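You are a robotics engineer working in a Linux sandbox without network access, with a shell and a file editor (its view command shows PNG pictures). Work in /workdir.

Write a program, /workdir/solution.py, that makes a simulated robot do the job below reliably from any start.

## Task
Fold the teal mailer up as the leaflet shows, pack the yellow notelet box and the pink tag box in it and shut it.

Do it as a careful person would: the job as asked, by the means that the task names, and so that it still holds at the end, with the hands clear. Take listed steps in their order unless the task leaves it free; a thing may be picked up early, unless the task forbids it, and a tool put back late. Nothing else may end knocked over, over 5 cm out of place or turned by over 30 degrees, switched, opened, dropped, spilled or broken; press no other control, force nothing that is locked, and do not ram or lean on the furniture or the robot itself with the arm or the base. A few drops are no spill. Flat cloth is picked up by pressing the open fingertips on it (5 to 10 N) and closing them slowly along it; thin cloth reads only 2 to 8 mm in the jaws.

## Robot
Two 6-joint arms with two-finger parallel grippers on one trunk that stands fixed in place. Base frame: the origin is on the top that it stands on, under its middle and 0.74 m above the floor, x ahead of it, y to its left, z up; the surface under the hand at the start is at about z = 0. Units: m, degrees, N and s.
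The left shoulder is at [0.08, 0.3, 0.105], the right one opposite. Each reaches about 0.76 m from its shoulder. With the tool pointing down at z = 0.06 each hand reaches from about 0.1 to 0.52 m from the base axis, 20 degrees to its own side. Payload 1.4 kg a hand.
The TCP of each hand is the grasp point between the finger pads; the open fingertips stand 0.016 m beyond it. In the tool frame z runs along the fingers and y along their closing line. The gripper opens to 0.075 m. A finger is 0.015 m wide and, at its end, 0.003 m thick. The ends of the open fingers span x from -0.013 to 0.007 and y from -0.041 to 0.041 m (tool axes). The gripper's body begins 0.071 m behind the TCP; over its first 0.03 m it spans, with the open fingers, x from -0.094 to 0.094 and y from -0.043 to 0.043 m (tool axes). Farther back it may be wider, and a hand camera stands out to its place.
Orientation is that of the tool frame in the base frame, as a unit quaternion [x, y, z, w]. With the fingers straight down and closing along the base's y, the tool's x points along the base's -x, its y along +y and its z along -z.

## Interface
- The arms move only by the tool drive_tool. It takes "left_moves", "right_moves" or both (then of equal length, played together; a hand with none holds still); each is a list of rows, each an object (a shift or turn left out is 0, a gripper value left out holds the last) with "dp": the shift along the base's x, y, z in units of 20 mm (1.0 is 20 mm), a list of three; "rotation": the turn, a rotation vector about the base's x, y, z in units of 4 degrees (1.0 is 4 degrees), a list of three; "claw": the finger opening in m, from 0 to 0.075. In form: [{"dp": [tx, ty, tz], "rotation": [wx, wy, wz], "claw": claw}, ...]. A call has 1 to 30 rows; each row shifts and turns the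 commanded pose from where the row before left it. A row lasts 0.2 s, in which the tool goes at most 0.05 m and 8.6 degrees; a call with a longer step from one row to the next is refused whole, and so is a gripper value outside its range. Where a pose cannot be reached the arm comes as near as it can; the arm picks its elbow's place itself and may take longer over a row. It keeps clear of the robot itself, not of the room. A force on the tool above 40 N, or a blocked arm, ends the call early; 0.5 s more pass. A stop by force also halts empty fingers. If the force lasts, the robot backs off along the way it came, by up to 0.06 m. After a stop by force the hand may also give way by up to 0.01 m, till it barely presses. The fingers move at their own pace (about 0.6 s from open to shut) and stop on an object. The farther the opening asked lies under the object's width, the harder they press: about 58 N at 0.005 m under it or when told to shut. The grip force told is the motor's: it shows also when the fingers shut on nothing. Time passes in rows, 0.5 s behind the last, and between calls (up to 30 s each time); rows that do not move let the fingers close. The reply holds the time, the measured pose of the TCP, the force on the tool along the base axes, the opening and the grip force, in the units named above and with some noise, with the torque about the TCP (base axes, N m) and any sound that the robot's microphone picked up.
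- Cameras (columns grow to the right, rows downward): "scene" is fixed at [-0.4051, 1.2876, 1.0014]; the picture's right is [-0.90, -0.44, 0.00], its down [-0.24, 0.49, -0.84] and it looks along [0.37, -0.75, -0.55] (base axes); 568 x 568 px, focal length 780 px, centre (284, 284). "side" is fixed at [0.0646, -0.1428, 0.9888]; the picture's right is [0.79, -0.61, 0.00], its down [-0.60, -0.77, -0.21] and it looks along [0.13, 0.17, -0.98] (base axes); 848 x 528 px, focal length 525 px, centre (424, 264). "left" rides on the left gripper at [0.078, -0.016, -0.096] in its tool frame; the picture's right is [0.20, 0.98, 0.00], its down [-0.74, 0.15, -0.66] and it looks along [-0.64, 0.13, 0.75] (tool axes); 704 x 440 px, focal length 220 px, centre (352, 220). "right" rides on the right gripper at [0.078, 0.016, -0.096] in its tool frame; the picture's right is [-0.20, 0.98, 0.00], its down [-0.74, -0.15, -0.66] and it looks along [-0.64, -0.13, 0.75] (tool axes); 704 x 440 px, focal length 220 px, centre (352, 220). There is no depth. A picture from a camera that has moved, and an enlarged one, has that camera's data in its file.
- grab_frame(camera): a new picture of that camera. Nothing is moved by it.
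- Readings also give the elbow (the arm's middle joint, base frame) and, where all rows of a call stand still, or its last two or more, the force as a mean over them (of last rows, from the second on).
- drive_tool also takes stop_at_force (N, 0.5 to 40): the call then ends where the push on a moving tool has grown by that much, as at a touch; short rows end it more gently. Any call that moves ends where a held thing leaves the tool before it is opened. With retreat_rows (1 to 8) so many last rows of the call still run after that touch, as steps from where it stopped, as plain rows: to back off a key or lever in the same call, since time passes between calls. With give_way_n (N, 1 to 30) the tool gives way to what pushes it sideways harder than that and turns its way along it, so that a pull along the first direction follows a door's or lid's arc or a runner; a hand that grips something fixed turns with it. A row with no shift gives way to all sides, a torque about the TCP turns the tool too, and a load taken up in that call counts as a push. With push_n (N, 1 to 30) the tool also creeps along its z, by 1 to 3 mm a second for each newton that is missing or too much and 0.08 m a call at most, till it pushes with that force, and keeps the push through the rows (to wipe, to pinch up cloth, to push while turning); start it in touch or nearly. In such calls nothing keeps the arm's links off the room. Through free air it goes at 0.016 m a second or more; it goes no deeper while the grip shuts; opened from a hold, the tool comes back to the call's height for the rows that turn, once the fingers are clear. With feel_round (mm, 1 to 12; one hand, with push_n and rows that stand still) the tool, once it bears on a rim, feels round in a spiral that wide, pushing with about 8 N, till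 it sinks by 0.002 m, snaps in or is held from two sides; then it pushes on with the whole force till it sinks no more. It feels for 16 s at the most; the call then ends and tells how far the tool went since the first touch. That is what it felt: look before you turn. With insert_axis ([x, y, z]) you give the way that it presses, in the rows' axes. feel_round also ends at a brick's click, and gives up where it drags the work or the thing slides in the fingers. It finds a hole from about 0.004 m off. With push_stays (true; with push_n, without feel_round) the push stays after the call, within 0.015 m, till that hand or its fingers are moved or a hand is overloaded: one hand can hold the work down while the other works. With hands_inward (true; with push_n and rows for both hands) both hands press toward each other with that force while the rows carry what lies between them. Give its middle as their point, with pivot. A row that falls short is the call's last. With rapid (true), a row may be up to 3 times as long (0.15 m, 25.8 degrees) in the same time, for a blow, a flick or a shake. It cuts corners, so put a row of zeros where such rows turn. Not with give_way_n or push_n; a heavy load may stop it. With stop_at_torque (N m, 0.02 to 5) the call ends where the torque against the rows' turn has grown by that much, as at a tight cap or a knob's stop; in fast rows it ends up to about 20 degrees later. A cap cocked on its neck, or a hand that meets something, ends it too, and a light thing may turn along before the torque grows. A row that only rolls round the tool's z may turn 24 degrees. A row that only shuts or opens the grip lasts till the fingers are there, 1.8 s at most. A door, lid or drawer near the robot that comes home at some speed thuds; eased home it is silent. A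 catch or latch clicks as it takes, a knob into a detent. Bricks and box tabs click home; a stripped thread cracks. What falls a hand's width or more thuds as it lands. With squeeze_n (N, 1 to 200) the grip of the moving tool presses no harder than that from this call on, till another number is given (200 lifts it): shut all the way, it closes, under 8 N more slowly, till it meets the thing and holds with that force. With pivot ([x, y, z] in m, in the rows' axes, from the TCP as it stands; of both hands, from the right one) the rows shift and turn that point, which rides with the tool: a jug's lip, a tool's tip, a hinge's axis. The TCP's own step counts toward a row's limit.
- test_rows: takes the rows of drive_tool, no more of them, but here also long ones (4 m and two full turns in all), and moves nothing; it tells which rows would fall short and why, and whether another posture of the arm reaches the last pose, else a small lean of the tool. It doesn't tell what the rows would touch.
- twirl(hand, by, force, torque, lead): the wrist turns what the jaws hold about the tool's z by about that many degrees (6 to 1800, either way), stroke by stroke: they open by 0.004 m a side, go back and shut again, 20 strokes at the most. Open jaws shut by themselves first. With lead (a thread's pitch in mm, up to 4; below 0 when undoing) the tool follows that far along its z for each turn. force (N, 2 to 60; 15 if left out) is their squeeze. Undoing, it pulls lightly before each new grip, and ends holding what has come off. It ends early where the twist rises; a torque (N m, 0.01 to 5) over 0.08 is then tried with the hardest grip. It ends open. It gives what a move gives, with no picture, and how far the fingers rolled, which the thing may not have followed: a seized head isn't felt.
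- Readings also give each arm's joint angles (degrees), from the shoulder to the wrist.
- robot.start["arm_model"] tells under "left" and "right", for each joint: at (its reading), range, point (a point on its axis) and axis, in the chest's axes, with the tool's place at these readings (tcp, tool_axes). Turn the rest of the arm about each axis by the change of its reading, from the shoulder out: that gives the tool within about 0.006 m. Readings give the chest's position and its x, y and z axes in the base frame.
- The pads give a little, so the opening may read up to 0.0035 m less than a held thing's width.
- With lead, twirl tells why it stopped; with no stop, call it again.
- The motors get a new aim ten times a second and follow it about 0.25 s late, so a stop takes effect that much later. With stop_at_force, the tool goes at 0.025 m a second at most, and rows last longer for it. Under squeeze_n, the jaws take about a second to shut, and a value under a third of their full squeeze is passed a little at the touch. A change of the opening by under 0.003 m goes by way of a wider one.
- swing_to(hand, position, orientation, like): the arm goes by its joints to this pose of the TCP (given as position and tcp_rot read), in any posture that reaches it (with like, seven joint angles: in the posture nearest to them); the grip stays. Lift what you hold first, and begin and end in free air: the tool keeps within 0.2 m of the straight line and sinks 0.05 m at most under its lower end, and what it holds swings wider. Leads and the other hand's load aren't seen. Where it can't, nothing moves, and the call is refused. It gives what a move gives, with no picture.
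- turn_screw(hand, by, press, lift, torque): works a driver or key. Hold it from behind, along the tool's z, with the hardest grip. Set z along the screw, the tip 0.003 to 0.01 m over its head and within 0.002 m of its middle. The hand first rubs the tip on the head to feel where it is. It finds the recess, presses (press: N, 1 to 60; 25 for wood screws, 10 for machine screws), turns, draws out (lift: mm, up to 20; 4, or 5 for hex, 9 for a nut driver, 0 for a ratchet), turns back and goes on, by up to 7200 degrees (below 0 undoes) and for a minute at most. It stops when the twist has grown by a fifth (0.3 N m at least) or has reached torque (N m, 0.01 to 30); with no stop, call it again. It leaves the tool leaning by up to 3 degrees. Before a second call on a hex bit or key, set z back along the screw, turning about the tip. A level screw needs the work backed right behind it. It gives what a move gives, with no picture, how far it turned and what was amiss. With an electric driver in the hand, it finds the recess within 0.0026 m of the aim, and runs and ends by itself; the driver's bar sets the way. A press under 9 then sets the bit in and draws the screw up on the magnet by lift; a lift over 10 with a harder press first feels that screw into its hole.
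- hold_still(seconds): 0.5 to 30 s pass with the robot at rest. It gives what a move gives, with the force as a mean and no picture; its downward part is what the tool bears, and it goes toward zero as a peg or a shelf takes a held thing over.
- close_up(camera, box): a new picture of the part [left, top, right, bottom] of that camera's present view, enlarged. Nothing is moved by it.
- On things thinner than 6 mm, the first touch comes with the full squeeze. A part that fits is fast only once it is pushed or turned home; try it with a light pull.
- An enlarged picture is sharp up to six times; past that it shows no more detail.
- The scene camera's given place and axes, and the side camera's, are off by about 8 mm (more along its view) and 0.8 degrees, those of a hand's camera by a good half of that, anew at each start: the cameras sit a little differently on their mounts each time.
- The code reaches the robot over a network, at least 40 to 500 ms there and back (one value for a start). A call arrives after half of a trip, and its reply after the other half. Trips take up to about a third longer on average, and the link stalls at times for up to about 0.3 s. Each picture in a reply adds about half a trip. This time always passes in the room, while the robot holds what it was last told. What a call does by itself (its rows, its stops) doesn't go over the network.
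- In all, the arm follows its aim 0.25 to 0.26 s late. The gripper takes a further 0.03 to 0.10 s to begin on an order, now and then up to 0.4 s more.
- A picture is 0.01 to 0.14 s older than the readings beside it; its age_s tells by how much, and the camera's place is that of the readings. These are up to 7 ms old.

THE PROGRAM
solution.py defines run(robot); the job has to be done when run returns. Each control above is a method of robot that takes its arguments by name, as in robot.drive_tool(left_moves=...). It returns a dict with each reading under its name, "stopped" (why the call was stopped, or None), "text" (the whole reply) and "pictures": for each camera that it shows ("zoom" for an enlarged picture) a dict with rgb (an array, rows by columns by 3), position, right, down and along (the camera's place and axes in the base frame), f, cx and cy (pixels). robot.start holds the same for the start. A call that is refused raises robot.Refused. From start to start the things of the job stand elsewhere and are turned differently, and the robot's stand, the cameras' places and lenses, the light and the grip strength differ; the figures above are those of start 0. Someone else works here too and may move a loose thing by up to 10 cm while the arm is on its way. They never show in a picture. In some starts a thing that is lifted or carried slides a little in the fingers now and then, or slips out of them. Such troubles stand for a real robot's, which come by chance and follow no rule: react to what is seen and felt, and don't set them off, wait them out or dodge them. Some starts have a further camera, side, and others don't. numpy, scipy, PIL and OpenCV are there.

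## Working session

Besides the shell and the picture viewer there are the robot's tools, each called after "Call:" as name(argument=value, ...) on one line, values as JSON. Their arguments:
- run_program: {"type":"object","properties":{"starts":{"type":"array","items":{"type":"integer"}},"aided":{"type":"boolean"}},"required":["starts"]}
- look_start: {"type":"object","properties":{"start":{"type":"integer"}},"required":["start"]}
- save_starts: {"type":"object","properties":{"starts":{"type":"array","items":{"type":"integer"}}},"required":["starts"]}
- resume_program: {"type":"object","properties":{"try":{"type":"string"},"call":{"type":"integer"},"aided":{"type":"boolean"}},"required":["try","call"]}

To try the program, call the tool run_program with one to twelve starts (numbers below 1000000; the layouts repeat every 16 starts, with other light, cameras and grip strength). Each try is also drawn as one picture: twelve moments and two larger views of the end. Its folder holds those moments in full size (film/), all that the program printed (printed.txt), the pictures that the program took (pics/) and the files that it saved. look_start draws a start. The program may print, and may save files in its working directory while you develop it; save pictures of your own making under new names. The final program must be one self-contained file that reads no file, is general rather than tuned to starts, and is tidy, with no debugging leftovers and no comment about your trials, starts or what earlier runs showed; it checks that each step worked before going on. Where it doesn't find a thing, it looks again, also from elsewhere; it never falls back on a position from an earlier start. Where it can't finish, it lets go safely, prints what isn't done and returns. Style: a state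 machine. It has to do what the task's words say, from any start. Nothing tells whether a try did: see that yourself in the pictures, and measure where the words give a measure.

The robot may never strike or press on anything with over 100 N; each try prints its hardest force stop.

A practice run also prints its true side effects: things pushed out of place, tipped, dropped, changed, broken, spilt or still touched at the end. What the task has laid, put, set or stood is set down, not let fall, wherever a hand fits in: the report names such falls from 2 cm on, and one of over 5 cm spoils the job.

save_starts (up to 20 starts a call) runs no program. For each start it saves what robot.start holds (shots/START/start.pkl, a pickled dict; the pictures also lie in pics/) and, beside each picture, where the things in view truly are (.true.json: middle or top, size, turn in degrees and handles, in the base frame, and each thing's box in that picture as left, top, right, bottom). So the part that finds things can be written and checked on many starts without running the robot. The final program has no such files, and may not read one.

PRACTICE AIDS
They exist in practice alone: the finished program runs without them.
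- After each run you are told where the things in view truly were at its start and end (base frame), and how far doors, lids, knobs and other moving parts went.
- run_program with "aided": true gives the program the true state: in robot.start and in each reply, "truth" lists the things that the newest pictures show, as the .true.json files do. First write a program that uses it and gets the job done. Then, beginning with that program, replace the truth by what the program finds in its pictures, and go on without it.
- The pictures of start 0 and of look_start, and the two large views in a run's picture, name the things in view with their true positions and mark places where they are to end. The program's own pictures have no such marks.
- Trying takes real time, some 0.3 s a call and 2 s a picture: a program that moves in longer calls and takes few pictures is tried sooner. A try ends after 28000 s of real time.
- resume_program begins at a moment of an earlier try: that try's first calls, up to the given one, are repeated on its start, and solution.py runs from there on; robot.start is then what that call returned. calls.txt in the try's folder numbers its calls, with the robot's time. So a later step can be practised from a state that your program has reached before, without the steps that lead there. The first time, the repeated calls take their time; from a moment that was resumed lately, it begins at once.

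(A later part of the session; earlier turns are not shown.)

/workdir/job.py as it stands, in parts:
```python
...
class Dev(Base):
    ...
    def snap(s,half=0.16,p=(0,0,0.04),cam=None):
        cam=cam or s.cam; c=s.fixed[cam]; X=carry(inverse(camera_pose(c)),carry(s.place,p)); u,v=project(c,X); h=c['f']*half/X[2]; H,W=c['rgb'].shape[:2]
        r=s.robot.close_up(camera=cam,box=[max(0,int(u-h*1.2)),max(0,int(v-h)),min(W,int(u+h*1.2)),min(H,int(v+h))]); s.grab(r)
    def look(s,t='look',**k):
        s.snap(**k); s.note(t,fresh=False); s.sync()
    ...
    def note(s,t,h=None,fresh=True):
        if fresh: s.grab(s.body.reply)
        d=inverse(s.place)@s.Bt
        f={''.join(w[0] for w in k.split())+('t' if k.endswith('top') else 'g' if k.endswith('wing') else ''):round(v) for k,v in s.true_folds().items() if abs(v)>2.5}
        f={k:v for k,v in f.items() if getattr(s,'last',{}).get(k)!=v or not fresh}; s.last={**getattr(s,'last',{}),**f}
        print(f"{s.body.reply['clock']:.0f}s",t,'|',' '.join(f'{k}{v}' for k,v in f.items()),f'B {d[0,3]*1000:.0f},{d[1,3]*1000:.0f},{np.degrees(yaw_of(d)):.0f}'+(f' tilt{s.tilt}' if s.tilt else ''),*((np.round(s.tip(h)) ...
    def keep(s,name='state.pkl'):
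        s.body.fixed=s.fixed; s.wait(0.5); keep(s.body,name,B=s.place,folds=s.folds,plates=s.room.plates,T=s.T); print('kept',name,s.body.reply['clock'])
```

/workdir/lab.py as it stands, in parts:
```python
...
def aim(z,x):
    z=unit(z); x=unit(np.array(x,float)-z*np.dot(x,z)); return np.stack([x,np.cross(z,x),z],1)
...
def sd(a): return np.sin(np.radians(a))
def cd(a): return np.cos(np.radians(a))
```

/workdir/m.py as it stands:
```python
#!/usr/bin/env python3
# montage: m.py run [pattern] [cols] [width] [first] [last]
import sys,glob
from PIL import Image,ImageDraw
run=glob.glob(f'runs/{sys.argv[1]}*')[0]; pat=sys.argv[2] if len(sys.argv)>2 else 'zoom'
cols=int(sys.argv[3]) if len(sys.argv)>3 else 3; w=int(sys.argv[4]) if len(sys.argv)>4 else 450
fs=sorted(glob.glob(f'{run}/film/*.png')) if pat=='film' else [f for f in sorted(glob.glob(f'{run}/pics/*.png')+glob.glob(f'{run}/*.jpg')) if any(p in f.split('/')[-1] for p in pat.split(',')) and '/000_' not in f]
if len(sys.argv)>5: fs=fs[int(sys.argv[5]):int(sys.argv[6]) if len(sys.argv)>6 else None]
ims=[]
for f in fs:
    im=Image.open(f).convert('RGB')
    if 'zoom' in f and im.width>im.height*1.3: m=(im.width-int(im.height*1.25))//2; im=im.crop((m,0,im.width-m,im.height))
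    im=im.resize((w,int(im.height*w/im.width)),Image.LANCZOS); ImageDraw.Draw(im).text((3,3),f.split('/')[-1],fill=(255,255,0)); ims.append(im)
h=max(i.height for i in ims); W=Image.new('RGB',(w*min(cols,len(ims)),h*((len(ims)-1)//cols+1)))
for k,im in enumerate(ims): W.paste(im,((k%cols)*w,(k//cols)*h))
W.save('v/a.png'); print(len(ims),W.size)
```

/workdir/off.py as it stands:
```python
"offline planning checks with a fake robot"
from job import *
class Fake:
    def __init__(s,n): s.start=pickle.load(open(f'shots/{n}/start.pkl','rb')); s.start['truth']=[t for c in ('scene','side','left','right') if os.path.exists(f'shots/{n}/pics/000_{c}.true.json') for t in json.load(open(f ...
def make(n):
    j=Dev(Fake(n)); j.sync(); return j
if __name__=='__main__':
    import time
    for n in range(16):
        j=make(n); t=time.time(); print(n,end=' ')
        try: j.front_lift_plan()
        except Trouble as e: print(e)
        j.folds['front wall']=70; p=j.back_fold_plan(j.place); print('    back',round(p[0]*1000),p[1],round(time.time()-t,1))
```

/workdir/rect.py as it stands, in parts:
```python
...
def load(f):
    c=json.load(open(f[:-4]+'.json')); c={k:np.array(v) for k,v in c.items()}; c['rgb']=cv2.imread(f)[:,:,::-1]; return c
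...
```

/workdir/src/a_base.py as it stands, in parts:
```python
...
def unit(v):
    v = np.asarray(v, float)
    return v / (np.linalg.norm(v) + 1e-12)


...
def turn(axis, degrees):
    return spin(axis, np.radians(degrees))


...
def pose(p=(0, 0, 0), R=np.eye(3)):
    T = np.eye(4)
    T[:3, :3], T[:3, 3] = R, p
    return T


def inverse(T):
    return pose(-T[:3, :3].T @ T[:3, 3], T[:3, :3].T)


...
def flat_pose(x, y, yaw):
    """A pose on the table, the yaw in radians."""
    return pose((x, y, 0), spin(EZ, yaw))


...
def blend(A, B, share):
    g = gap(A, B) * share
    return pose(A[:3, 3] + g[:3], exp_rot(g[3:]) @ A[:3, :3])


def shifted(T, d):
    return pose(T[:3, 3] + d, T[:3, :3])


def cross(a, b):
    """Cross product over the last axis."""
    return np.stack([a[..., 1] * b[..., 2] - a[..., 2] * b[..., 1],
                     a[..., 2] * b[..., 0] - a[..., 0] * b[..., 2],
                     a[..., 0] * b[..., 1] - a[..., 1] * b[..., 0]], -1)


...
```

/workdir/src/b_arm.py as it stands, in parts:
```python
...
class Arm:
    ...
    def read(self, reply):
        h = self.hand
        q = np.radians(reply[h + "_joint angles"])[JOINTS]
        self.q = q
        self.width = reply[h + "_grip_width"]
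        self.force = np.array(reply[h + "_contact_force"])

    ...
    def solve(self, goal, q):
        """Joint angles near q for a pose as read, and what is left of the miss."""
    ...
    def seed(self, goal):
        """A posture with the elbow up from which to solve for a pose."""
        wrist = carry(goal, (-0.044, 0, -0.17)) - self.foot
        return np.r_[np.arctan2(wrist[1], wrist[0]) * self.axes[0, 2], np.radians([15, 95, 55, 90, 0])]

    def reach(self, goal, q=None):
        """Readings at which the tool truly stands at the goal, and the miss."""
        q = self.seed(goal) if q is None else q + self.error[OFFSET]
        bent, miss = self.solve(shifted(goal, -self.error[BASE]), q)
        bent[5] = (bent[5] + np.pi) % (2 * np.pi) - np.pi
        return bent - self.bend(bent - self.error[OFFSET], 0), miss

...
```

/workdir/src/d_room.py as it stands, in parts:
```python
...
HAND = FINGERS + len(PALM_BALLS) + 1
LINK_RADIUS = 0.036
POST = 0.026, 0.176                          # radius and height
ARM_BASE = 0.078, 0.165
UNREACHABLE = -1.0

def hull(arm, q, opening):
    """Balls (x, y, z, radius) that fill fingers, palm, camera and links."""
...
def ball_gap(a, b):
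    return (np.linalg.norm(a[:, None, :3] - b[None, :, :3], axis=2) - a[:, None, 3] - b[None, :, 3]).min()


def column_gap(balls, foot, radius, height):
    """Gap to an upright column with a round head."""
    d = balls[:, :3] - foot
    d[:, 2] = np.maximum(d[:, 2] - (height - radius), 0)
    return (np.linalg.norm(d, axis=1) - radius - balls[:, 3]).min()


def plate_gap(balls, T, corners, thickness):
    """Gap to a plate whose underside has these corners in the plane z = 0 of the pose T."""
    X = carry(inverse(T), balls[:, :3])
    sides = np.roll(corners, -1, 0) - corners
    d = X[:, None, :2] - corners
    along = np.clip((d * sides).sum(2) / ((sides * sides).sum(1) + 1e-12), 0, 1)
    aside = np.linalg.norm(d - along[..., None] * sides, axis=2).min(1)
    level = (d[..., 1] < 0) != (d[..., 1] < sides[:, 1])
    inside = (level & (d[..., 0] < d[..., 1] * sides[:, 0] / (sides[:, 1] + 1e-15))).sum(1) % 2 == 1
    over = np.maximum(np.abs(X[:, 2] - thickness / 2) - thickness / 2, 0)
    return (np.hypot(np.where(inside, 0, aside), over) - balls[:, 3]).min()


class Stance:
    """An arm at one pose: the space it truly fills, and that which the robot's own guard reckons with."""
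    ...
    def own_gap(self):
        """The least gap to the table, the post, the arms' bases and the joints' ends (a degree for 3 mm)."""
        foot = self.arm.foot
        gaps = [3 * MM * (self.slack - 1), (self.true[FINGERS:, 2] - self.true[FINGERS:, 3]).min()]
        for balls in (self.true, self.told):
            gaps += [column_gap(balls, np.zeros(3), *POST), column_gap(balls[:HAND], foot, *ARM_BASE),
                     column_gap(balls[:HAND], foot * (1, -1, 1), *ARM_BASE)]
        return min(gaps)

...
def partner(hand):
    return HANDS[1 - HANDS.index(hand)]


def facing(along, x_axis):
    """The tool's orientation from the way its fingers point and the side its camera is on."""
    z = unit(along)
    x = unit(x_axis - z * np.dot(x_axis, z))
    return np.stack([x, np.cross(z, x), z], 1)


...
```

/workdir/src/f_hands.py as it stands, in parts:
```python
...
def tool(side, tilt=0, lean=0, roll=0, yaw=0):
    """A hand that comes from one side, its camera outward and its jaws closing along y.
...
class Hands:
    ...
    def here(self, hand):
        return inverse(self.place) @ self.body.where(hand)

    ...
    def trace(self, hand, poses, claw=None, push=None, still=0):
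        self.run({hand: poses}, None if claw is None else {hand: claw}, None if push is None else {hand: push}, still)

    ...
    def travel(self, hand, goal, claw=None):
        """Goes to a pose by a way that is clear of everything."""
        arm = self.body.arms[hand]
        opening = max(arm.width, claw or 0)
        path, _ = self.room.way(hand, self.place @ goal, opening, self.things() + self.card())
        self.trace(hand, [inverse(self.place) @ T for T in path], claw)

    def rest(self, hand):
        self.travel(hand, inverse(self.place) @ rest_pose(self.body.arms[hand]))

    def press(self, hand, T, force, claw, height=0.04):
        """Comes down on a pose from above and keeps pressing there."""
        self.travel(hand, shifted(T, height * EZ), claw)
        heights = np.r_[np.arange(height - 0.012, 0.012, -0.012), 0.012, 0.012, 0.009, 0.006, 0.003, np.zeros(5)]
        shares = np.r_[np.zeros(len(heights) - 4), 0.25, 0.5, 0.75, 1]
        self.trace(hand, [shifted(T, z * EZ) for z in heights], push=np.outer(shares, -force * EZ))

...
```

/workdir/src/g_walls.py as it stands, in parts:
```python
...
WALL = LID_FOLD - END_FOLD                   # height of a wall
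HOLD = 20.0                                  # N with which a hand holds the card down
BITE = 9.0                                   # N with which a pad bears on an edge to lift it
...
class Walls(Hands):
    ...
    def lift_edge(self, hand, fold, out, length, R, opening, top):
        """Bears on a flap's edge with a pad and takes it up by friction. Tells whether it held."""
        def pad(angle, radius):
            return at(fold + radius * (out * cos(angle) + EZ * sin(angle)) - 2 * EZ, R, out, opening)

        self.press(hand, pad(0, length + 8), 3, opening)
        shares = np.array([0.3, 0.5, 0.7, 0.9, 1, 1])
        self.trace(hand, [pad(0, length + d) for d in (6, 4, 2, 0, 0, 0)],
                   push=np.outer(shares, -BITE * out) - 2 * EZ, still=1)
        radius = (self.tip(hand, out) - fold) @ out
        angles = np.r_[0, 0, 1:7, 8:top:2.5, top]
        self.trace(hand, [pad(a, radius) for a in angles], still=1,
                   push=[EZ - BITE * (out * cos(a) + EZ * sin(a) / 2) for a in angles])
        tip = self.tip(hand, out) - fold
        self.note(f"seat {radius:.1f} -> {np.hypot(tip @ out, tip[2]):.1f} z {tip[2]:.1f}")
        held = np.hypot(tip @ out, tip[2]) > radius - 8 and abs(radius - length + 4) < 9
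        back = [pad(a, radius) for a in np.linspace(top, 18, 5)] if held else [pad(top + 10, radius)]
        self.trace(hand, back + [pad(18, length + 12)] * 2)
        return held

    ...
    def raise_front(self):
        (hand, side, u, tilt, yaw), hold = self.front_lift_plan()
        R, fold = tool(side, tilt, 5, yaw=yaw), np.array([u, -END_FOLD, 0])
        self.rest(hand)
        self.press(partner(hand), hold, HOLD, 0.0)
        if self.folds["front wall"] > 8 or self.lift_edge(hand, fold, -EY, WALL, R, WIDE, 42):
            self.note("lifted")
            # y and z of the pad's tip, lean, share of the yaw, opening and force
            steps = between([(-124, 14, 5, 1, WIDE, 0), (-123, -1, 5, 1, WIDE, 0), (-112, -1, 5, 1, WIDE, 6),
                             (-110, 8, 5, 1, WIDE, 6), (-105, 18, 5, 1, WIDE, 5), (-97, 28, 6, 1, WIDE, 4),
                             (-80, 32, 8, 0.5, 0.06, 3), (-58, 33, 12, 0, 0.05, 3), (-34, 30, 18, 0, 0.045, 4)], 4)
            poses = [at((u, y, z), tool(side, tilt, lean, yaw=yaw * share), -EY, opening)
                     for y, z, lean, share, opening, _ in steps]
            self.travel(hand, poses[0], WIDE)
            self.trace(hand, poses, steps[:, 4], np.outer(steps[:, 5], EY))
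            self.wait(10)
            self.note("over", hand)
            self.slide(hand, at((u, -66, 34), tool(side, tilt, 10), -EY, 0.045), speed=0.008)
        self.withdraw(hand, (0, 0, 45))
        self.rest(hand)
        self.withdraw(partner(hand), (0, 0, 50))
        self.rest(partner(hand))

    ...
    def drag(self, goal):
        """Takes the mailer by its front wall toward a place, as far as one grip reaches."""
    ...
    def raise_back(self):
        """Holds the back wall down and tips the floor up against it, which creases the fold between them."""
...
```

Call:
resume_program(try="runs/006_start6", call=36, aided=true)

```text
start 6: the program crashed; ended at 112 s after 9 calls; force stops 1, the hardest at 40 N; side effects: none; picture: runs/021_start6/film.png
truly, at the start (base frame, m): teal mailer middle [0.148, 0.029, 0.002], turned -102.0 degrees; yellow notelet box middle [0.258, 0.342, 0.009], turned -118.0 degrees; teal mailer inside top [0.152, 0.028, 0.003], turned -102.0 degrees; pink tag box middle [0.237, -0.314, 0.009], turned 84.0 degrees; teal mailer left lid wing middle [0.335, 0.09, 0.002], turned to 0.0 degrees (shut 90.0, open 0.0); teal mailer right lid wing middle [0.295, -0.102, 0.002], turned to 0.0 degrees (shut 90.0, open 0.0); teal mailer left back ear middle [0.253, 0.119, 0.002], turned to 0.0 degrees (shut 90.0, open 0.0); teal mailer left inner wall middle [0.185, 0.206, 0.002], turned to 0.0 degrees (shut 90.0, open 0.0); teal mailer left wall top middle [0.179, 0.175, 0.002], turned to 0.0 degrees (shut 90.0, open 0.0); teal mailer left outer wall middle [0.172, 0.144, 0.002], turned to -0.0 degrees (shut 90.0, open 0.0); teal mailer tuck flap middle [0.393, -0.022, 0.002], turned to -0.0 degrees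 (shut 90.0, open 0.0); teal mailer right back ear middle [0.208, -0.096, 0.002], turned to 0.0 degrees (shut 90.0, open 0.0); mailer leaflet middle [0.556, 0.011, 0.133], turned -80.0 degrees; teal mailer lid middle [0.314, -0.006, 0.002], turned to -0.0 degrees (shut 90.0, open 0.0); teal mailer right inner wall middle [0.111, -0.149, 0.002], turned to 0.0 degrees (shut 90.0, open 0.0); teal mailer back wall middle [0.232, 0.011, 0.002], turned to -0.0 degrees (shut 90.0, open 0.0)
truly, at the end (base frame, m): teal mailer middle [0.148, 0.029, 0.002], turned -102.0 degrees; yellow notelet box middle [0.258, 0.342, 0.009], turned -118.0 degrees; teal mailer inside top [0.152, 0.028, 0.003], turned -102.0 degrees; pink tag box middle [0.237, -0.314, 0.009], turned 84.0 degrees; teal mailer back wall middle [0.232, 0.011, 0.002], turned to -0.0 degrees (shut 90.0, open 0.0); teal mailer front wall middle [0.065, 0.046, 0.002], turned to -0.0 degrees (shut 90.0, open 0.0); teal mailer left front ear middle [0.089, 0.153, 0.002], turned to 0.0 degrees (shut 90.0, open 0.0); teal mailer left back ear middle [0.253, 0.119, 0.002], turned to 0.1 degrees (shut 90.0, open 0.0); teal mailer left outer wall middle [0.173, 0.144, 0.002], turned to 0.2 degrees (shut 90.0, open 0.0); teal mailer lid middle [0.314, -0.006, 0.002], turned to 0.1 degrees (shut 90.0, open 0.0); teal mailer right back ear middle [0.208, -0.096, 0.002], turned to 0.1 degrees (shut 90.0, open 0.0); teal mailer right outer wall middle [0.124, -0.086, 0.002], turned to 0.2 degrees (shut 90.0, open 0.0); teal mailer right front ear middle [0.043, -0.061, 0.002], turned to 0.0 degrees (shut 90.0, open 0.0); teal mailer left wall top middle [0.179, 0.175, 0.002], turned to -0.0 degrees (shut 90.0, open 0.0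); teal mailer left lid wing middle [0.335, 0.089, 0.002], turned to 0.0 degrees (shut 90.0, open 0.0); teal mailer right lid wing middle [0.295, -0.103, 0.002], turned to -0.0 degrees (shut 90.0, open 0.0)
truly, parts that move: teal mailer left lid wing turns from 90 (shut) to 0 (open) degrees: 0 at the start, 0 to 0 on the way, 0 at the end; teal mailer right lid wing turns from 90 (shut) to 0 (open) degrees: 0 at the start, 0 to 0 on the way, -0 at the end; teal mailer left back ear turns from 90 (shut) to 0 (open) degrees: 0 at the start, 0 to 0.1 on the way, 0.1 at the end; teal mailer left inner wall turns from 90 (shut) to 0 (open) degrees: 0 at the start, 0 to 0 on the way, 0 at the end; teal mailer left wall top turns from 90 (shut) to 0 (open) degrees: 0 at the start, 0 to 0 on the way, -0 at the end; teal mailer left outer wall turns from 90 (shut) to 0 (open) degrees: -0 at the start, -0 to 0.2 on the way, 0.2 at the end; teal mailer tuck flap turns from 90 (shut) to 0 (open) degrees: -0 at the start, -0 to -0 on the way, -0 at the end; teal mailer right back ear turns from 90 (shut) to 0 (open) degrees: 0 at the start, 0 to 0.1 on the way, 0.1 at the end
85s look |  B 0,0,0
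85s plan ('left', -1, -28, 30, -20) room 17 |  B 0,0,0
Traceback (most recent call last):
  File "solution.py", line 5, in run
    j.raise_front(); j.look()
    ~~~~~~~~~~~~~^^
  File "/workdir/src/g_walls.py", line 72, in raise_front
    if self.folds["front wall"] > 8 or self.lift_edge(hand, fold, -EY, WALL, R, WIDE, 42):
                                       ~~~~~~~~~~~~~~^^^^^^^^^^^^^^^^^^^^^^^^^^^^^^^^^^^^
  File "/workdir/src/g_walls.py", line 27, in lift_edge
    self.trace(hand, [pad(a, radius) for a in angles], still=1,
    ~~~~~~~~~~^^^^^^^^^^^^^^^^^^^^^^^^^^^^^^^^^^^^^^^^^^^^^^^^^
  File "/workdir/src/f_hands.py", line 79, in trace
    self.run({hand: poses}, None if claw is None else {hand: claw}, None if push is None else {hand: push}, still)
    ~~~~~~~~^^^^^^^^^^^^^^^^^^^^^^^^^^^^^^^^^^^^^^^^^^^^^^^^^^^^^^^^^^^^^^^^^^^^^^^^^^^^^^^^^^^^^^^^^^^^^^^^^^^^^^
  File "/workdir/src/f_hands.py", line 76, in run
    raise Trouble(why)
lab.Trouble: stopped in row 19 (right hand): the force on the tool passed its limit at 40 N (the readings are from after the stop); the commanded pose is now the measured one
```

```bash
cd /workdir; tail -9 runs/021*/calls.txt; python m.py 021 film 4 400 4 12
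```

```text
37 85.0 s close_up
38 85.3 s close_up
39 90.5 s drive_tool
40 94.1 s drive_tool
41 97.2 s drive_tool
42 102.1 s drive_tool
43 105.2 s drive_tool
44 107.3 s drive_tool
45 111.7 s drive_tool
8 (1600, 500)
```

View /workdir/v/a.png

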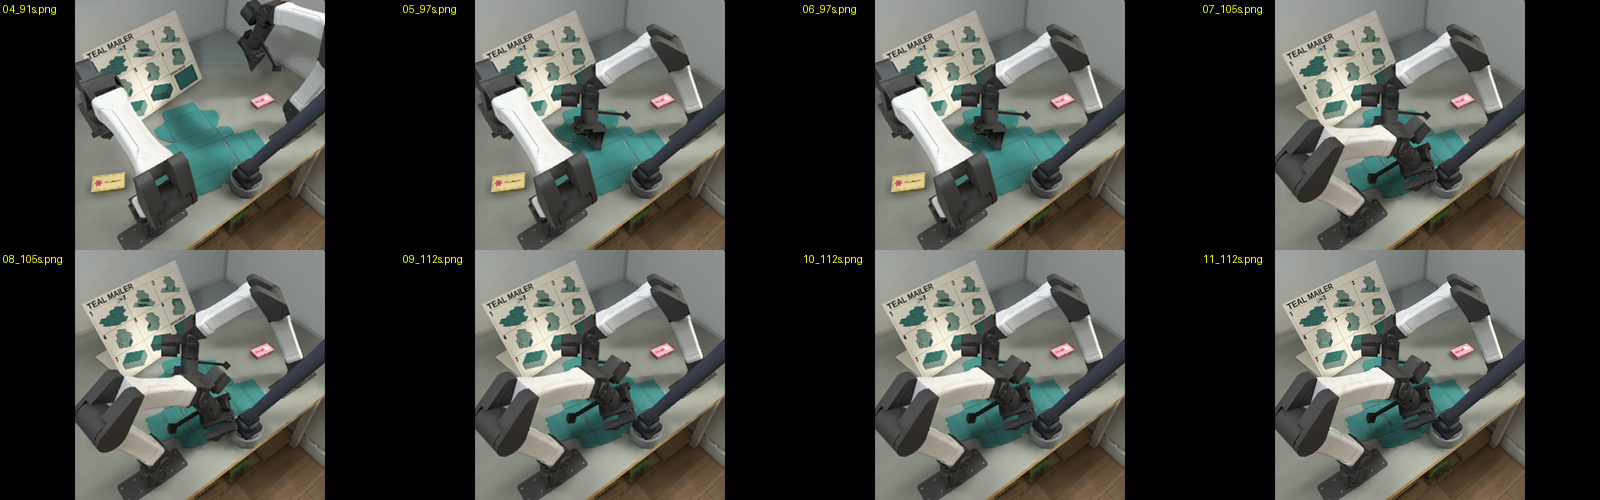

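```bash
cd /workdir; sed -i 's/^HOLD = 20.0 /HOLD = 15.0 /' src/g_walls.py
python - <<'E'
s=open('src/g_walls.py').read()
s=s.replace('''        self.press(partner(hand), hold, HOLD, 0.0)
        if self.folds''','''        self.press(partner(hand), hold, HOLD, 0.0)
        self.note("hold", partner(hand))
        if self.folds''')
s=s.replace('''        radius = (self.tip(hand, out) - fold) @ out
''','''        radius = (self.tip(hand, out) - fold) @ out
        self.note("seat", hand); self.note("holder", partner(hand))
''')
s=s.replace('''z {tip[2]:.1f}")''','''z {tip[2]:.1f}", partner(hand))''')
open('src/g_walls.py','w').write(s)
E
cat > solution.py <<'E'
import sys; sys.path.insert(0,'/workdir')
from job import *
def run(robot):
  j=Dev(robot,'006_start6/state.pkl'); j.place=flat_pose(0.148,0.029,np.radians(-101.8)); j.snap(0.3,cam='scene'); j.look()
  try:
    j.raise_front(); j.look()
    j.raise_back(); j.look()
    j.drag(flat_pose(0.215,0,-np.pi/2)); j.look()
    j.keep()
  except Trouble as e: j.note(str(e),'left'); j.note('','right')
E
```

```text
(no output)
```

Call:
resume_program(try="runs/006_start6", call=36, aided=true)

```text
start 6: the program ran to its end; ended at 105 s after 8 calls; force stops 0; side effects: order box is still touched; picture: runs/022_start6/film.png
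truly, at the start (base frame, m): teal mailer middle [0.148, 0.029, 0.002], turned -102.0 degrees; yellow notelet box middle [0.258, 0.342, 0.009], turned -118.0 degrees; teal mailer inside top [0.152, 0.028, 0.003], turned -102.0 degrees; pink tag box middle [0.237, -0.314, 0.009], turned 84.0 degrees; teal mailer left lid wing middle [0.335, 0.09, 0.002], turned to 0.0 degrees (shut 90.0, open 0.0); teal mailer right lid wing middle [0.295, -0.102, 0.002], turned to 0.0 degrees (shut 90.0, open 0.0); teal mailer left back ear middle [0.253, 0.119, 0.002], turned to 0.0 degrees (shut 90.0, open 0.0); teal mailer left inner wall middle [0.185, 0.206, 0.002], turned to 0.0 degrees (shut 90.0, open 0.0); teal mailer left wall top middle [0.179, 0.175, 0.002], turned to 0.0 degrees (shut 90.0, open 0.0); teal mailer left outer wall middle [0.172, 0.144, 0.002], turned to -0.0 degrees (shut 90.0, open 0.0); teal mailer tuck flap middle [0.393, -0.022, 0.002], turned to -0.0 degrees (shut 90.0, open 0.0); teal mailer right back ear middle [0.208, -0.096, 0.002], turned to 0.0 degrees (shut 90.0, open 0.0); mailer leaflet middle [0.556, 0.011, 0.133], turned -80.0 degrees; teal mailer lid middle [0.314, -0.006, 0.002], turned to -0.0 degrees (shut 90.0, open 0.0); teal mailer right inner wall middle [0.111, -0.149, 0.002], turned to 0.0 degrees (shut 90.0, open 0.0); teal mailer back wall middle [0.232, 0.011, 0.002], turned to -0.0 degrees (shut 90.0, open 0.0)
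truly, at the end (base frame, m): teal mailer middle [0.148, 0.029, 0.002], turned -102.0 degrees; yellow notelet box middle [0.258, 0.342, 0.009], turned -118.0 degrees; teal mailer inside top [0.152, 0.028, 0.003], turned -102.0 degrees; pink tag box middle [0.237, -0.314, 0.009], turned 84.0 degrees; teal mailer left front ear middle [0.088, 0.153, 0.002], turned to 0.0 degrees (shut 90.0, open 0.0); teal mailer left back ear middle [0.253, 0.119, 0.002], turned to 0.0 degrees (shut 90.0, open 0.0); teal mailer left outer wall middle [0.172, 0.144, 0.002], turned to 0.0 degrees (shut 90.0, open 0.0); teal mailer back wall middle [0.232, 0.011, 0.002], turned to 0.0 degrees (shut 90.0, open 0.0); teal mailer front wall middle [0.065, 0.046, 0.002], turned to -0.0 degrees (shut 90.0, open 0.0); teal mailer left wall top middle [0.179, 0.175, 0.002], turned to -0.0 degrees (shut 90.0, open 0.0); teal mailer left inner wall middle [0.185, 0.206, 0.002], turned to -0.0 degrees (shut 90.0, open 0.0); teal mailer left lid wing middle [0.335, 0.09, 0.002], turned to 0.0 degrees (shut 90.0, open 0.0); teal mailer lid middle [0.314, -0.006, 0.002], turned to -0.0 degrees (shut 90.0, open 0.0); teal mailer right back ear middle [0.208, -0.096, 0.002], turned to -0.0 degrees (shut 90.0, open 0.0); teal mailer right front ear middle [0.044, -0.062, 0.002], turned to -0.0 degrees (shut 90.0, open 0.0); teal mailer right outer wall middle [0.124, -0.086, 0.002], turned to -0.0 degrees (shut 90.0, open 0.0)
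truly, parts that move: teal mailer left lid wing turns from 90 (shut) to 0 (open) degrees: 0 at the start, 0 to 0 on the way, 0 at the end; teal mailer right lid wing turns from 90 (shut) to 0 (open) degrees: 0 at the start, 0 to 0 on the way, -0 at the end; teal mailer left back ear turns from 90 (shut) to 0 (open) degrees: 0 at the start, 0 to 0 on the way, 0 at the end; teal mailer left inner wall turns from 90 (shut) to 0 (open) degrees: 0 at the start, 0 to 0 on the way, -0 at the end; teal mailer left wall top turns from 90 (shut) to 0 (open) degrees: 0 at the start, 0 to 0 on the way, -0 at the end; teal mailer left outer wall turns from 90 (shut) to 0 (open) degrees: -0 at the start, -0 to -0 on the way, 0 at the end; teal mailer tuck flap turns from 90 (shut) to 0 (open) degrees: -0 at the start, -0 to -0 on the way, -0 at the end; teal mailer right back ear turns from 90 (shut) to 0 (open) degrees: 0 at the start, 0 to 0 on the way, -0 at the end
85s look |  B 0,0,0
85s plan ('left', -1, -72, 0, 0) room 6 |  B 0,0,0
97s hold |  B 0,0,0 [-69  39   0] [ 0  1 19]
105s left hand out of reach, approached as far as the arm can: row 3 (row 3: the arm would meet the robot's body; short by 0.012 m and 2.0 degrees) |  B 0,0,0 [-73 -85   5] [ 0 -5 14]
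105s  |  B 0,0,0 [-69  39   0] [ 0  1 19]
```

```bash
cd /workdir; cat > d4.py <<'E'
from job import *
import re
S=pickle.load(open('runs/006_start6/state.pkl','rb')); arm=Arm.__new__(Arm); arm.__dict__.update(S['arms']['left'])
d=unit([1,-1,0]); s=np.cross(EZ,d)
for line in open('runs/019_start6/printed.txt'):
    m=re.match(r'roll (\S+) tilt (\d+):',line)
    if not m: continue
    roll,tilt=map(float,m.groups()); o=line[:18]
    for z,r,k in re.findall(r'z(\S+) r(\d+) w\S+ sl\S+?([BJ])',line):
        if k=='J': continue
        R=turn(s,-tilt)@turn(EZ,roll)@aim(-EZ,-d); T=pose(arm.foot+int(r)*MM*d+float(z)*EZ-R@TIP_POINT,R)
        q,_=arm.solve(T,arm.seed(T)); H=hull(arm,q,0.0)
        g=[column_gap(H[i:i+1],arm.foot,*ARM_BASE) for i in range(HAND)]; up=ball_gap(H[:HAND],H[HAND:HAND+6])
        o+=f' | z{z} base {min(g)*1000:.0f}#{np.argmin(g)} up {up*1000:.0f}'
    print(o)
B=flat_pose(0.148,0.029,np.radians(-101.8)); R=tool(-1,0,5)
for f in (0,3,6,9):
    T=B@at((-72,-118,-2),R,-EY,WIDE); q,_=arm.reach(T); st=Stance(arm,q,WIDE,B[:3,:3]@[0,f,-2])
    print(f,[round(1000*g) for g in (column_gap(st.told,np.zeros(3),*POST),column_gap(st.told[:HAND],arm.foot,*ARM_BASE),ball_gap(st.told[:HAND],st.told[HAND:HAND+6]))],st.told[HAND-1]*1000,st.slack)
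E
python d4.py
```

```text
roll 0 tilt 0: | z | z0.0 base -7#36 up 12 | z0.06 base 3#36 up 0
roll 0 tilt 15: |  | z0.0 base 3#36 up 27 | z0.06 base -4#36 up 12 | z0.12 base 4#0 up -6
roll 0 tilt 30: |  | z0.0 base 9#36 up 43 | z0.06 base 3#36 up 22 | z0.12 base -1#36 up 8
roll 0 tilt 45: |  | z0.0 base 18#36 up 70 | z0.06 base 3#36 up 28 | z0.12 base 5#36 up 21 | z0.2 base 50#36 up -30
roll 0 tilt 60: |  | z0.06 base 16#36 up 51 | z0.12 base 8#36 up 29 | z0.2 base 11#36 up 30
roll 90 tilt 0: |  | z0.0 base -10#31 up 13 | z0.06 base -6#3 up 15
roll 90 tilt 15: | | z0.0 base -15#31 up 12 | z0.06 base -2#31 up 15
roll 90 tilt 30: | | z0.0 base -5#31 up 11 | z0.06 base -4#31 up 15
roll 90 tilt 45: | | z0.0 base 8#33 up 28 | z0.06 base -13#31 up 14
roll 90 tilt 60: | | z0.06 base 8#33 up 25
roll -90 tilt 0: | | z0.0 base -10#29 up 13 | z0.06 base -6#13 up 15
roll -90 tilt 15:  | z0.0 base -15#29 up 12 | z0.06 base -10#29 up 8
roll -90 tilt 30:  | z0.0 base -1#33 up 15 | z0.06 base -17#29 up 4
roll -90 tilt 45:  | z0.0 base 13#33 up 32 | z0.06 base -23#29 up 7 | z0.12 base 1#29 up 5
roll -90 tilt 60:  | z0.06 base 13#33 up 29 | z0.12 base -8#29 up 2
0 [8, 6, 26] [ 70.9 199.  110.3  20. ] 38.689637745454114
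3 [8, 10, 30] [ 76.9 195.9 109.5  20. ] 38.689637745454114
6 [9, 14, 34] [ 82.9 192.9 109.1  20. ] 38.689637745454114
9 [11, 18, 39] [ 88.8 189.9 109.1  20. ] 38.689637745454114
```

```bash
cd /workdir; cat > solution.py <<'E'
import sys; sys.path.insert(0,'/workdir')
from job import *
import re
def run(robot):
    j=Dev(robot,'006_start6/state.pkl'); j.place=flat_pose(0.148,0.029,np.radians(-101.8)); b=j.body; arm=b.arms['left']; rng=np.random.default_rng(0)
    j.rest('right'); D=[]; shown=0
    for claw in (0.075,0.0):
        j.travel('left',inverse(j.place)@pose((0.22,0.12,0.12),facing(-EZ,unit([-1,1,0]))),claw); j.trace('left',[j.here('left')]*4)
        for n in range(260):
            post=n%2==0
            for tries in range(300):
                R=turn(EZ,rng.uniform(-25,25))@turn(EY,rng.uniform(-35,35))@turn(EX,-rng.uniform(0,55)*(rng.random()<.8))@turn(EZ,rng.choice([0,0,90,-90]))@facing(-EZ,EY)
                z=rng.choice([0.0,0.03,0.08])
                if post: a=rng.uniform(-20,90); d=np.array([cd(a),sd(a),0]); p0=0.17*d; p1=0.0*d
                else: a=rng.uniform(-90,-20); d=np.array([cd(a),sd(a),0]); p0=arm.foot+0.27*d; p1=arm.foot+0.06*d
                T0=pose(p0+z*EZ-R@TIP_POINT,R); T1=pose(p1+z*EZ-R@TIP_POINT,R)
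                q,m=arm.solve(T0,arm.seed(T0))
                if m<1e-3 and Stance(arm,q,claw).own_gap()>0.015: break
            Tm=shifted(T0,0.05*EZ); rows=[]
            for A,C in ((arm.command,T0),(T0,T1)):
                g=gap(A,C); rows.append({'dp':(g[:3]/0.02).tolist(),'rotation':(np.degrees(g[3:])/4).tolist()})
            t=robot.test_rows(left_moves=rows)['text']
            if shown<2 and 'row 1' in t: print(t); shown+=1
            D.append((claw,post,T0,T1,t))
    pickle.dump(D,open('guard.pkl','wb')); print(D[0][4]); print(D[1][4])
E
```

```text
(no output)
```

Call:
resume_program(try="runs/006_start6", call=36, aided=true)

```text
start 6: the program ran to its end; ended at 189 s after 525 calls; force stops 0; side effects: none; picture: runs/023_start6/film.png
truly, at the start (base frame, m): teal mailer middle [0.148, 0.029, 0.002], turned -102.0 degrees; yellow notelet box middle [0.258, 0.342, 0.009], turned -118.0 degrees; teal mailer inside top [0.152, 0.028, 0.003], turned -102.0 degrees; pink tag box middle [0.237, -0.314, 0.009], turned 84.0 degrees; teal mailer left lid wing middle [0.335, 0.09, 0.002], turned to 0.0 degrees (shut 90.0, open 0.0); teal mailer right lid wing middle [0.295, -0.102, 0.002], turned to 0.0 degrees (shut 90.0, open 0.0); teal mailer left back ear middle [0.253, 0.119, 0.002], turned to 0.0 degrees (shut 90.0, open 0.0); teal mailer left inner wall middle [0.185, 0.206, 0.002], turned to 0.0 degrees (shut 90.0, open 0.0); teal mailer left wall top middle [0.179, 0.175, 0.002], turned to 0.0 degrees (shut 90.0, open 0.0); teal mailer left outer wall middle [0.172, 0.144, 0.002], turned to -0.0 degrees (shut 90.0, open 0.0); teal mailer tuck flap middle [0.393, -0.022, 0.002], turned to -0.0 degrees (shut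 90.0, open 0.0); teal mailer right back ear middle [0.208, -0.096, 0.002], turned to 0.0 degrees (shut 90.0, open 0.0); mailer leaflet middle [0.556, 0.011, 0.133], turned -80.0 degrees; teal mailer lid middle [0.314, -0.006, 0.002], turned to -0.0 degrees (shut 90.0, open 0.0); teal mailer right inner wall middle [0.111, -0.149, 0.002], turned to 0.0 degrees (shut 90.0, open 0.0); teal mailer back wall middle [0.232, 0.011, 0.002], turned to -0.0 degrees (shut 90.0, open 0.0)
truly, at the end (base frame, m): teal mailer middle [0.148, 0.029, 0.002], turned -102.0 degrees; yellow notelet box middle [0.258, 0.342, 0.009], turned -118.0 degrees; teal mailer inside top [0.152, 0.028, 0.003], turned -102.0 degrees; pink tag box middle [0.237, -0.314, 0.009], turned 84.0 degrees; teal mailer left back ear middle [0.253, 0.119, 0.002], turned to 0.0 degrees (shut 90.0, open 0.0); teal mailer left outer wall middle [0.172, 0.144, 0.002], turned to -0.0 degrees (shut 90.0, open 0.0); teal mailer left wall top middle [0.179, 0.175, 0.002], turned to 0.0 degrees (shut 90.0, open 0.0); teal mailer left inner wall middle [0.185, 0.206, 0.002], turned to 0.0 degrees (shut 90.0, open 0.0); teal mailer back wall middle [0.232, 0.011, 0.002], turned to -0.0 degrees (shut 90.0, open 0.0); teal mailer left lid wing middle [0.335, 0.09, 0.002], turned to 0.0 degrees (shut 90.0, open 0.0); teal mailer left front ear middle [0.088, 0.153, 0.002], turned to -0.0 degrees (shut 90.0, open 0.0); teal mailer lid middle [0.314, -0.006, 0.002], turned to -0.0 degrees (shut 90.0, open 0.0); teal mailer front wall middle [0.065, 0.046, 0.002], turned to 0.0 degrees (shut 90.0, open 0.0); teal mailer right back ear middle [0.208, -0.096, 0.002], turned to 0.0 degrees (shut 90.0, open 0.0); teal mailer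 tuck flap middle [0.393, -0.022, 0.002], turned to -0.0 degrees (shut 90.0, open 0.0); teal mailer right outer wall middle [0.124, -0.086, 0.002], turned to -0.0 degrees (shut 90.0, open 0.0)
truly, parts that move: teal mailer left lid wing turns from 90 (shut) to 0 (open) degrees: 0 at the start, 0 to 0 on the way, 0 at the end; teal mailer right lid wing turns from 90 (shut) to 0 (open) degrees: 0 at the start, 0 to 0 on the way, 0 at the end; teal mailer left back ear turns from 90 (shut) to 0 (open) degrees: 0 at the start, 0 to 0 on the way, 0 at the end; teal mailer left inner wall turns from 90 (shut) to 0 (open) degrees: 0 at the start, 0 to 0 on the way, 0 at the end; teal mailer left wall top turns from 90 (shut) to 0 (open) degrees: 0 at the start, 0 to 0 on the way, 0 at the end; teal mailer left outer wall turns from 90 (shut) to 0 (open) degrees: -0 at the start, -0 to -0 on the way, -0 at the end; teal mailer tuck flap turns from 90 (shut) to 0 (open) degrees: -0 at the start, -0 to -0 on the way, -0 at the end; teal mailer right back ear turns from 90 (shut) to 0 (open) degrees: 0 at the start, 0 to 0 on the way, 0 at the end
left hand would fall short: row 1, 2 (row 1: the arm would meet the robot's body; short by 0.011 m and 6.0 degrees; no clear posture reaches the last pose from here)
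left hand would fall short: row 1, 2 (row 1: the arm would meet the robot's body; short by 0.013 m and 4.0 degrees; no clear posture reaches the last pose from here)
left hand would fall short: row 2 (row 2: the arm would meet the robot's body; short by 0.155 m and 0.0 degrees; no clear posture reaches the last pose from here)
left hand would fall short: row 2 (row 2: the arm would meet the robot's body; short by 0.167 m and 0.0 degrees; no clear posture reaches the last pose from here)
```

```bash
cd /workdir; cat > d4.py <<'E'
from job import *
import re
S=pickle.load(open('runs/006_start6/state.pkl','rb')); arm=Arm.__new__(Arm); arm.__dict__.update(S['arms']['left'])
D=pickle.load(open('runs/023_start6/guard.pkl','rb')); E=[]
for claw,post,T0,T1,t in D:
    m=re.search(r"row 2 \(row 2: the arm would meet the robot's body; short by (\S+) m",t)
    if not m: continue
    L=np.linalg.norm(T1[:3,3]-T0[:3,3]); T=blend(T0,T1,1-float(m.group(1))/L); q,_=arm.solve(T,arm.seed(T)); H=hull(arm,q,claw)
    gp=np.array([column_gap(H[i:i+1],np.zeros(3),*POST) for i in range(len(H))]); gb=np.array([column_gap(H[i:i+1],arm.foot,*ARM_BASE) for i in range(HAND)])
    E.append((claw,post,gp.min()*1000,gp.argmin(),gb.min()*1000,gb.argmin(),float(m.group(1)),T,q,H))
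print(len(E),len(D), sorted(set(round(e[6],3) for e in E if e[1]))[:40])
for claw in (0.075,0):
  for post in (True,False):
    X=[e for e in E if e[0]==claw and e[1]==post]; g=np.array([min(e[2],e[4]) for e in X]); print(claw,post,len(X),np.percentile(g,[0,10,50,90,100]))
    from collections import defaultdict
    by=defaultdict(list)
    for e in X: by[('p',e[3]) if e[2]<e[4] else ('b',e[5])].append(min(e[2],e[4]))
    print('   ',{k[0]+str(k[1]):(len(v),int(min(v)),int(max(v))) for k,v in sorted(by.items())})
pickle.dump(E,open('/tmp/E.pkl','wb'))
E
python d4.py
```

```text
496 520 [0.024, 0.027, 0.03, 0.035, 0.036, 0.037, 0.038, 0.039, 0.04, 0.041, 0.042, 0.043, 0.045, 0.048, 0.049, 0.05, 0.052, 0.053, 0.054, 0.056, 0.057, 0.058, 0.059, 0.06, 0.061, 0.062, 0.063, 0.064, 0.065, 0.066, 0.067, 0.068, 0.069, 0.07, 0.071, 0.072, 0.073, 0.074, 0.075, 0.076]
0.075 True 127 [-22.2 -13.4   6.7  27.   32.5]
    {'b6': (1, 30, 30), 'b36': (1, 26, 26), 'p0': (3, 10, 18), 'p2': (1, -11, -11), 'p5': (1, -5, -5), 'p8': (3, -5, 17), 'p9': (4, -5, 17), 'p10': (23, 0, 31), 'p11': (4, 3, 10), 'p13': (3, -2, 10), 'p15': (3, 6, 19), 'p16': (18, -15, 28), 'p17': (7, -16, 16), 'p18': (8, -17, 26), 'p19': (18, -20, 13), 'p20': (4, 3, 32), 'p21': (3, -2, 6), 'p22': (3, -7, 4), 'p23': (1, -5, -5), 'p33': (3, 7, 30), 'p35': (1, -12, -12), 'p36': (12, -22, 28), 'p52': (2, 15, 25)}
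0.075 False 123 [-32.6 -19.8  -7.   14.9  37.5]
    {'b0': (6, -31, -6), 'b1': (4, -11, -4), 'b4': (1, -8, -8), 'b6': (9, -6, 37), 'b10': (8, -14, -6), 'b11': (4, -10, 3), 'b13': (1, -6, -6), 'b16': (10, -11, 1), 'b17': (2, 26, 31), 'b18': (4, 0, 9), 'b31': (1, -11, -11), 'b33': (3, 2, 22), 'b35': (6, -31, 31), 'b36': (64, -32, 32)}
0 True 125 [-23.9 -14.3   2.5  27.5  46.2]
    {'b36': (2, 13, 17), 'p0': (2, 10, 11), 'p5': (3, 1, 4), 'p8': (1, 6, 6), 'p9': (6, -19, -8), 'p10': (13, 7, 32), 'p11': (2, 27, 29), 'p12': (2, 7, 27), 'p14': (1, 4, 4), 'p15': (1, 4, 4), 'p16': (2, -9, 0), 'p17': (1, -6, -6), 'p18': (7, -20, 0), 'p19': (4, -14, 28), 'p20': (8, -4, 29), 'p21': (2, 7, 18), 'p22': (5, -11, 11), 'p23': (5, -11, 14), 'p26': (8, -23, 24), 'p28': (2, 28, 46), 'p29': (15, -14, 17), 'p31': (3, 5, 31), 'p32': (1, -3, -3), 'p33': (6, -15, 1), 'p35': (3, -9, -2), 'p36': (14, -20, 19), 'p52': (6, -14, 22)}
0 False 121 [-37.9 -21.6  -7.    6.5  38.6]
    {'b0': (1, -11, -11), 'b1': (4, -11, 0), 'b3': (1, 32, 32), 'b10': (7, -14, -5), 'b11': (1, -3, -3), 'b20': (1, 6, 6), 'b26': (4, -15, 13), 'b29': (13, -13, 31), 'b31': (11, -17, 25), 'b33': (1, -4, -4), 'b35': (6, -29, 37), 'b36': (71, -37, 38)}
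```

```bash
cd /workdir; cat > d5.py <<'E'
from job import *
from scipy.optimize import least_squares,differential_evolution
E=pickle.load(open('/tmp/E.pkl','rb'))
def cyl(H,c,r,z0,z1):
    a=np.linalg.norm(H[...,:2]-c,axis=-1)-r; b=np.maximum(H[...,2]-z1,z0-H[...,2])
    return (np.hypot(np.maximum(a,0),np.maximum(b,0))+np.minimum(np.maximum(a,b),0)-H[...,3])
def cap(H,a,b,r):
    d=b-a; t=np.clip(((H[...,:3]-a)@d)/(d@d),0,1); return np.linalg.norm(H[...,:3]-a-t[...,None]*d,axis=-1)-r-H[...,3]
H=np.array([e[9] for e in E if e[1] and e[2]<e[4]])*1000
def f(x):
    G=H.copy(); G[:,HAND-1,3]=x[10]; G[:,HAND:,3]=x[11]
    return np.min([cyl(G,x[0:2],x[2],-50,x[3]),cyl(G,x[4:6],x[6],-50,x[7]),cap(G,np.r_[x[4:6],x[7]],np.r_[x[8],0,500],x[9])],0).min(1)
o=differential_evolution(lambda x:np.log1p((f(x)/3)**2).sum(),[(-20,20),(-20,20),(30,80),(0,80),(-20,20),(-20,20),(5,45),(40,250),(-300,100),(5,40),(5,40),(20,50)],seed=1,maxiter=120,popsize=10,tol=1e-3)
print('post',o.x,np.percentile(f(o.x),[0,5,25,50,75,95,100]))
A=np.array([e[9] for e in E if not e[1]])*1000; A[...,:2]-=[60,300]
Q=np.array([e[8] for e in E if not e[1]])
def g(x):
    G=A[:,:HAND].copy(); G[:,HAND-1,3]=x[4]
    U=A[:,HAND:HAND+6].copy(); U[...,3]=x[5]
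    up=(np.linalg.norm(G[:,:,None,:3]-U[:,None,:,:3],axis=3)-G[:,:,None,3]-U[:,None,:,3]).min(2)
    px=np.abs(G[...,0]-x[9])-x[6]; py=np.abs(G[...,1])-x[7]; pz=G[...,2]-x[8]; box=np.linalg.norm(np.maximum([px,py,pz],0),axis=0)-G[...,3]
    return np.min([cyl(G,np.zeros(2),x[0],-50,x[1]),cyl(G,np.zeros(2),x[2],-50,x[3]),up,box],0).min(1)
o=differential_evolution(lambda x:np.log1p((g(x)/3)**2).sum(),[(30,110),(0,100),(20,90),(60,180),(5,40),(20,60),(20,120),(20,130),(0,50),(-30,30)],seed=1,maxiter=100,popsize=10,tol=1e-3)
print('base',o.x,np.percentile(g(o.x),[0,5,25,50,75,95,100]))
E
time python d5.py
```

```text
post [  -7.6   -4.3   62.4   53.5   -7.2    0.2   40.1   98.4 -146.8   28.6   13.9   48.5] [-22.5 -10.1  -2.4   0.    1.8   4.8   8.1]
base [ 56.1  28.8  36.2 166.1  18.2  50.1  47.6 117.2  49.2  -2.2] [-17.2 -12.2  -5.2  -0.3   3.7  10.3  14.4]
real	1m1.377s
user	0m54.912s
sys	0m8.275s
```

```bash
cd /workdir; python - <<'E'
s=open('src/d_room.py').read()
s=s.replace('''LINK_RADIUS = 0.036
POST = 0.026, 0.176                          # radius and height
ARM_BASE = 0.078, 0.165
''','''UPPER_ARM = slice(HAND, HAND + 6)
LINK_RADIUS = 0.04
POST_FOOT, POST_TOP = np.array([-0.007, -0.002, 0.098]), np.array([-0.147, 0, 0.5])
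POST_DRUMS = (0.063, 0.054), (0.041, 0.098)  # radius and height
POLE_RADIUS = 0.032
ARM_DRUM, ARM_PLATE = (0.04, 0.166), (0.05, 0.117, 0.045)
''')
a=s.index('def column_gap'); b=s.index('def plate_gap')
s=s[:a]+'''def drum_gap(balls, foot, radius, height):
    aside = np.linalg.norm(balls[:, :2] - foot[:2], axis=1) - radius
    return (np.hypot(np.maximum(aside, 0), np.maximum(balls[:, 2] - height, 0)) - balls[:, 3]).min()


def post_gap(balls):
    pole = POST_TOP - POST_FOOT
    d = balls[:, :3] - POST_FOOT
    d -= np.clip(d @ pole / (pole @ pole), 0, 2)[:, None] * pole
    return min([(np.linalg.norm(d, axis=1) - POLE_RADIUS - balls[:, 3]).min()] +
               [drum_gap(balls, POST_FOOT, *drum) for drum in POST_DRUMS])


def base_gap(balls, foot):
    d = np.maximum(np.abs(balls[:, :3] - foot) - ARM_PLATE, 0)
    return min((np.linalg.norm(d, axis=1) - balls[:, 3]).min(), drum_gap(balls, foot, *ARM_DRUM))


'''+s[b:]
s=s.replace('''            gaps += [column_gap(balls, np.zeros(3), *POST), column_gap(balls[:HAND], foot, *ARM_BASE),
                     column_gap(balls[:HAND], foot * (1, -1, 1), *ARM_BASE)]''','''            gaps += [post_gap(balls), base_gap(balls[:HAND], foot), base_gap(balls[:HAND], foot * (1, -1, 1))]
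        gaps.append(ball_gap(self.told[:HAND], self.told[UPPER_ARM]) - 0.01)''')
open('src/d_room.py','w').write(s)
E
cat > solution.py <<'E'
import sys; sys.path.insert(0,'/workdir')
from job import *
def run(robot):
  j=Dev(robot,'006_start6/state.pkl'); j.place=flat_pose(0.148,0.029,np.radians(-101.8)); j.snap(0.3,cam='scene'); j.look()
  try:
    j.raise_front(); j.look()
    j.raise_back(); j.look()
    j.drag(flat_pose(0.215,0,-np.pi/2)); j.look()
    j.keep()
  except Trouble as e: j.note(str(e),'left'); j.note('','right')
E
python off.py 2>&1 | paste - - | cut -c1-120
```

```text
0 0s plan ('right', 1, -28, 30, 20) room 8 |  B 0,0,0	    back 8 ('left', -1, 55, 34) 5.6
1 0s plan ('left', -1, 72, 15, 0) room 17 |  B 0,0,-0	    back -21 ('left', -1, 55, 34) 6.0
2 0s plan ('left', -1, 28, 15, 0) room 16 |  B 0,0,-0	    back 3 ('right', 1, -25, 22) 5.6
3 0s plan ('left', -1, 50, 0, 0) room 3 |  B 0,0,-0	    back 13 ('right', 1, -25, 34) 5.9
4 0s plan ('right', -1, -72, 0, 0) room 9 |  B 0,0,-0	    back -31 ('right', -1, -25, 34) 5.8
5 0s plan ('left', -1, 50, 0, 0) room 20 |  B 0,0,-0	    back -7 ('left', 1, -55, 34) 6.6
6 0s plan ('right', 1, -72, 15, 20) room 20 |  B 0,0,0	    back 1 ('left', -1, 25, 44) 6.2
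7 0s plan ('right', -1, 28, 0, 0) room 20 |  B 0,0,0	    back 7 ('right', -1, 55, 34) 6.5
8 0s plan ('left', 1, 72, 0, 0) room 8 |  B 0,0,-0	    back -29 ('right', -1, 55, 44) 6.2
9 0s plan ('right', -1, 50, 15, 0) room 20 |  B 0,0,0	    back 24 ('right', -1, -25, 34) 6.4
10 0s plan ('right', -1, -72, 0, 0) room 20 |  B 0,0,0	    back 8 ('right', -1, 55, 44) 7.9
11 0s plan ('left', -1, 28, 15, 0) room 8 |  B 0,0,-0	    back 10 ('right', 1, -55, 34) 6.3
12 0s plan ('left', -1, -72, 15, 0) room 20 |  B 0,0,0	    back 3 ('right', 1, 25, 10) 5.4
13 0s plan ('left', 1, -28, 0, 0) room 20 |  B 0,0,-0	    back -15 ('right', -1, 55, 44) 6.4
14 0s plan ('left', -1, -28, 0, 0) room 20 |  B 0,0,-0	    back -20 ('right', -1, -55, 22) 7.2
15 0s plan ('left', 1, 28, 0, 0) room 20 |  B 0,0,-0	    back -14 ('right', -1, -55, 44) 5.2
```

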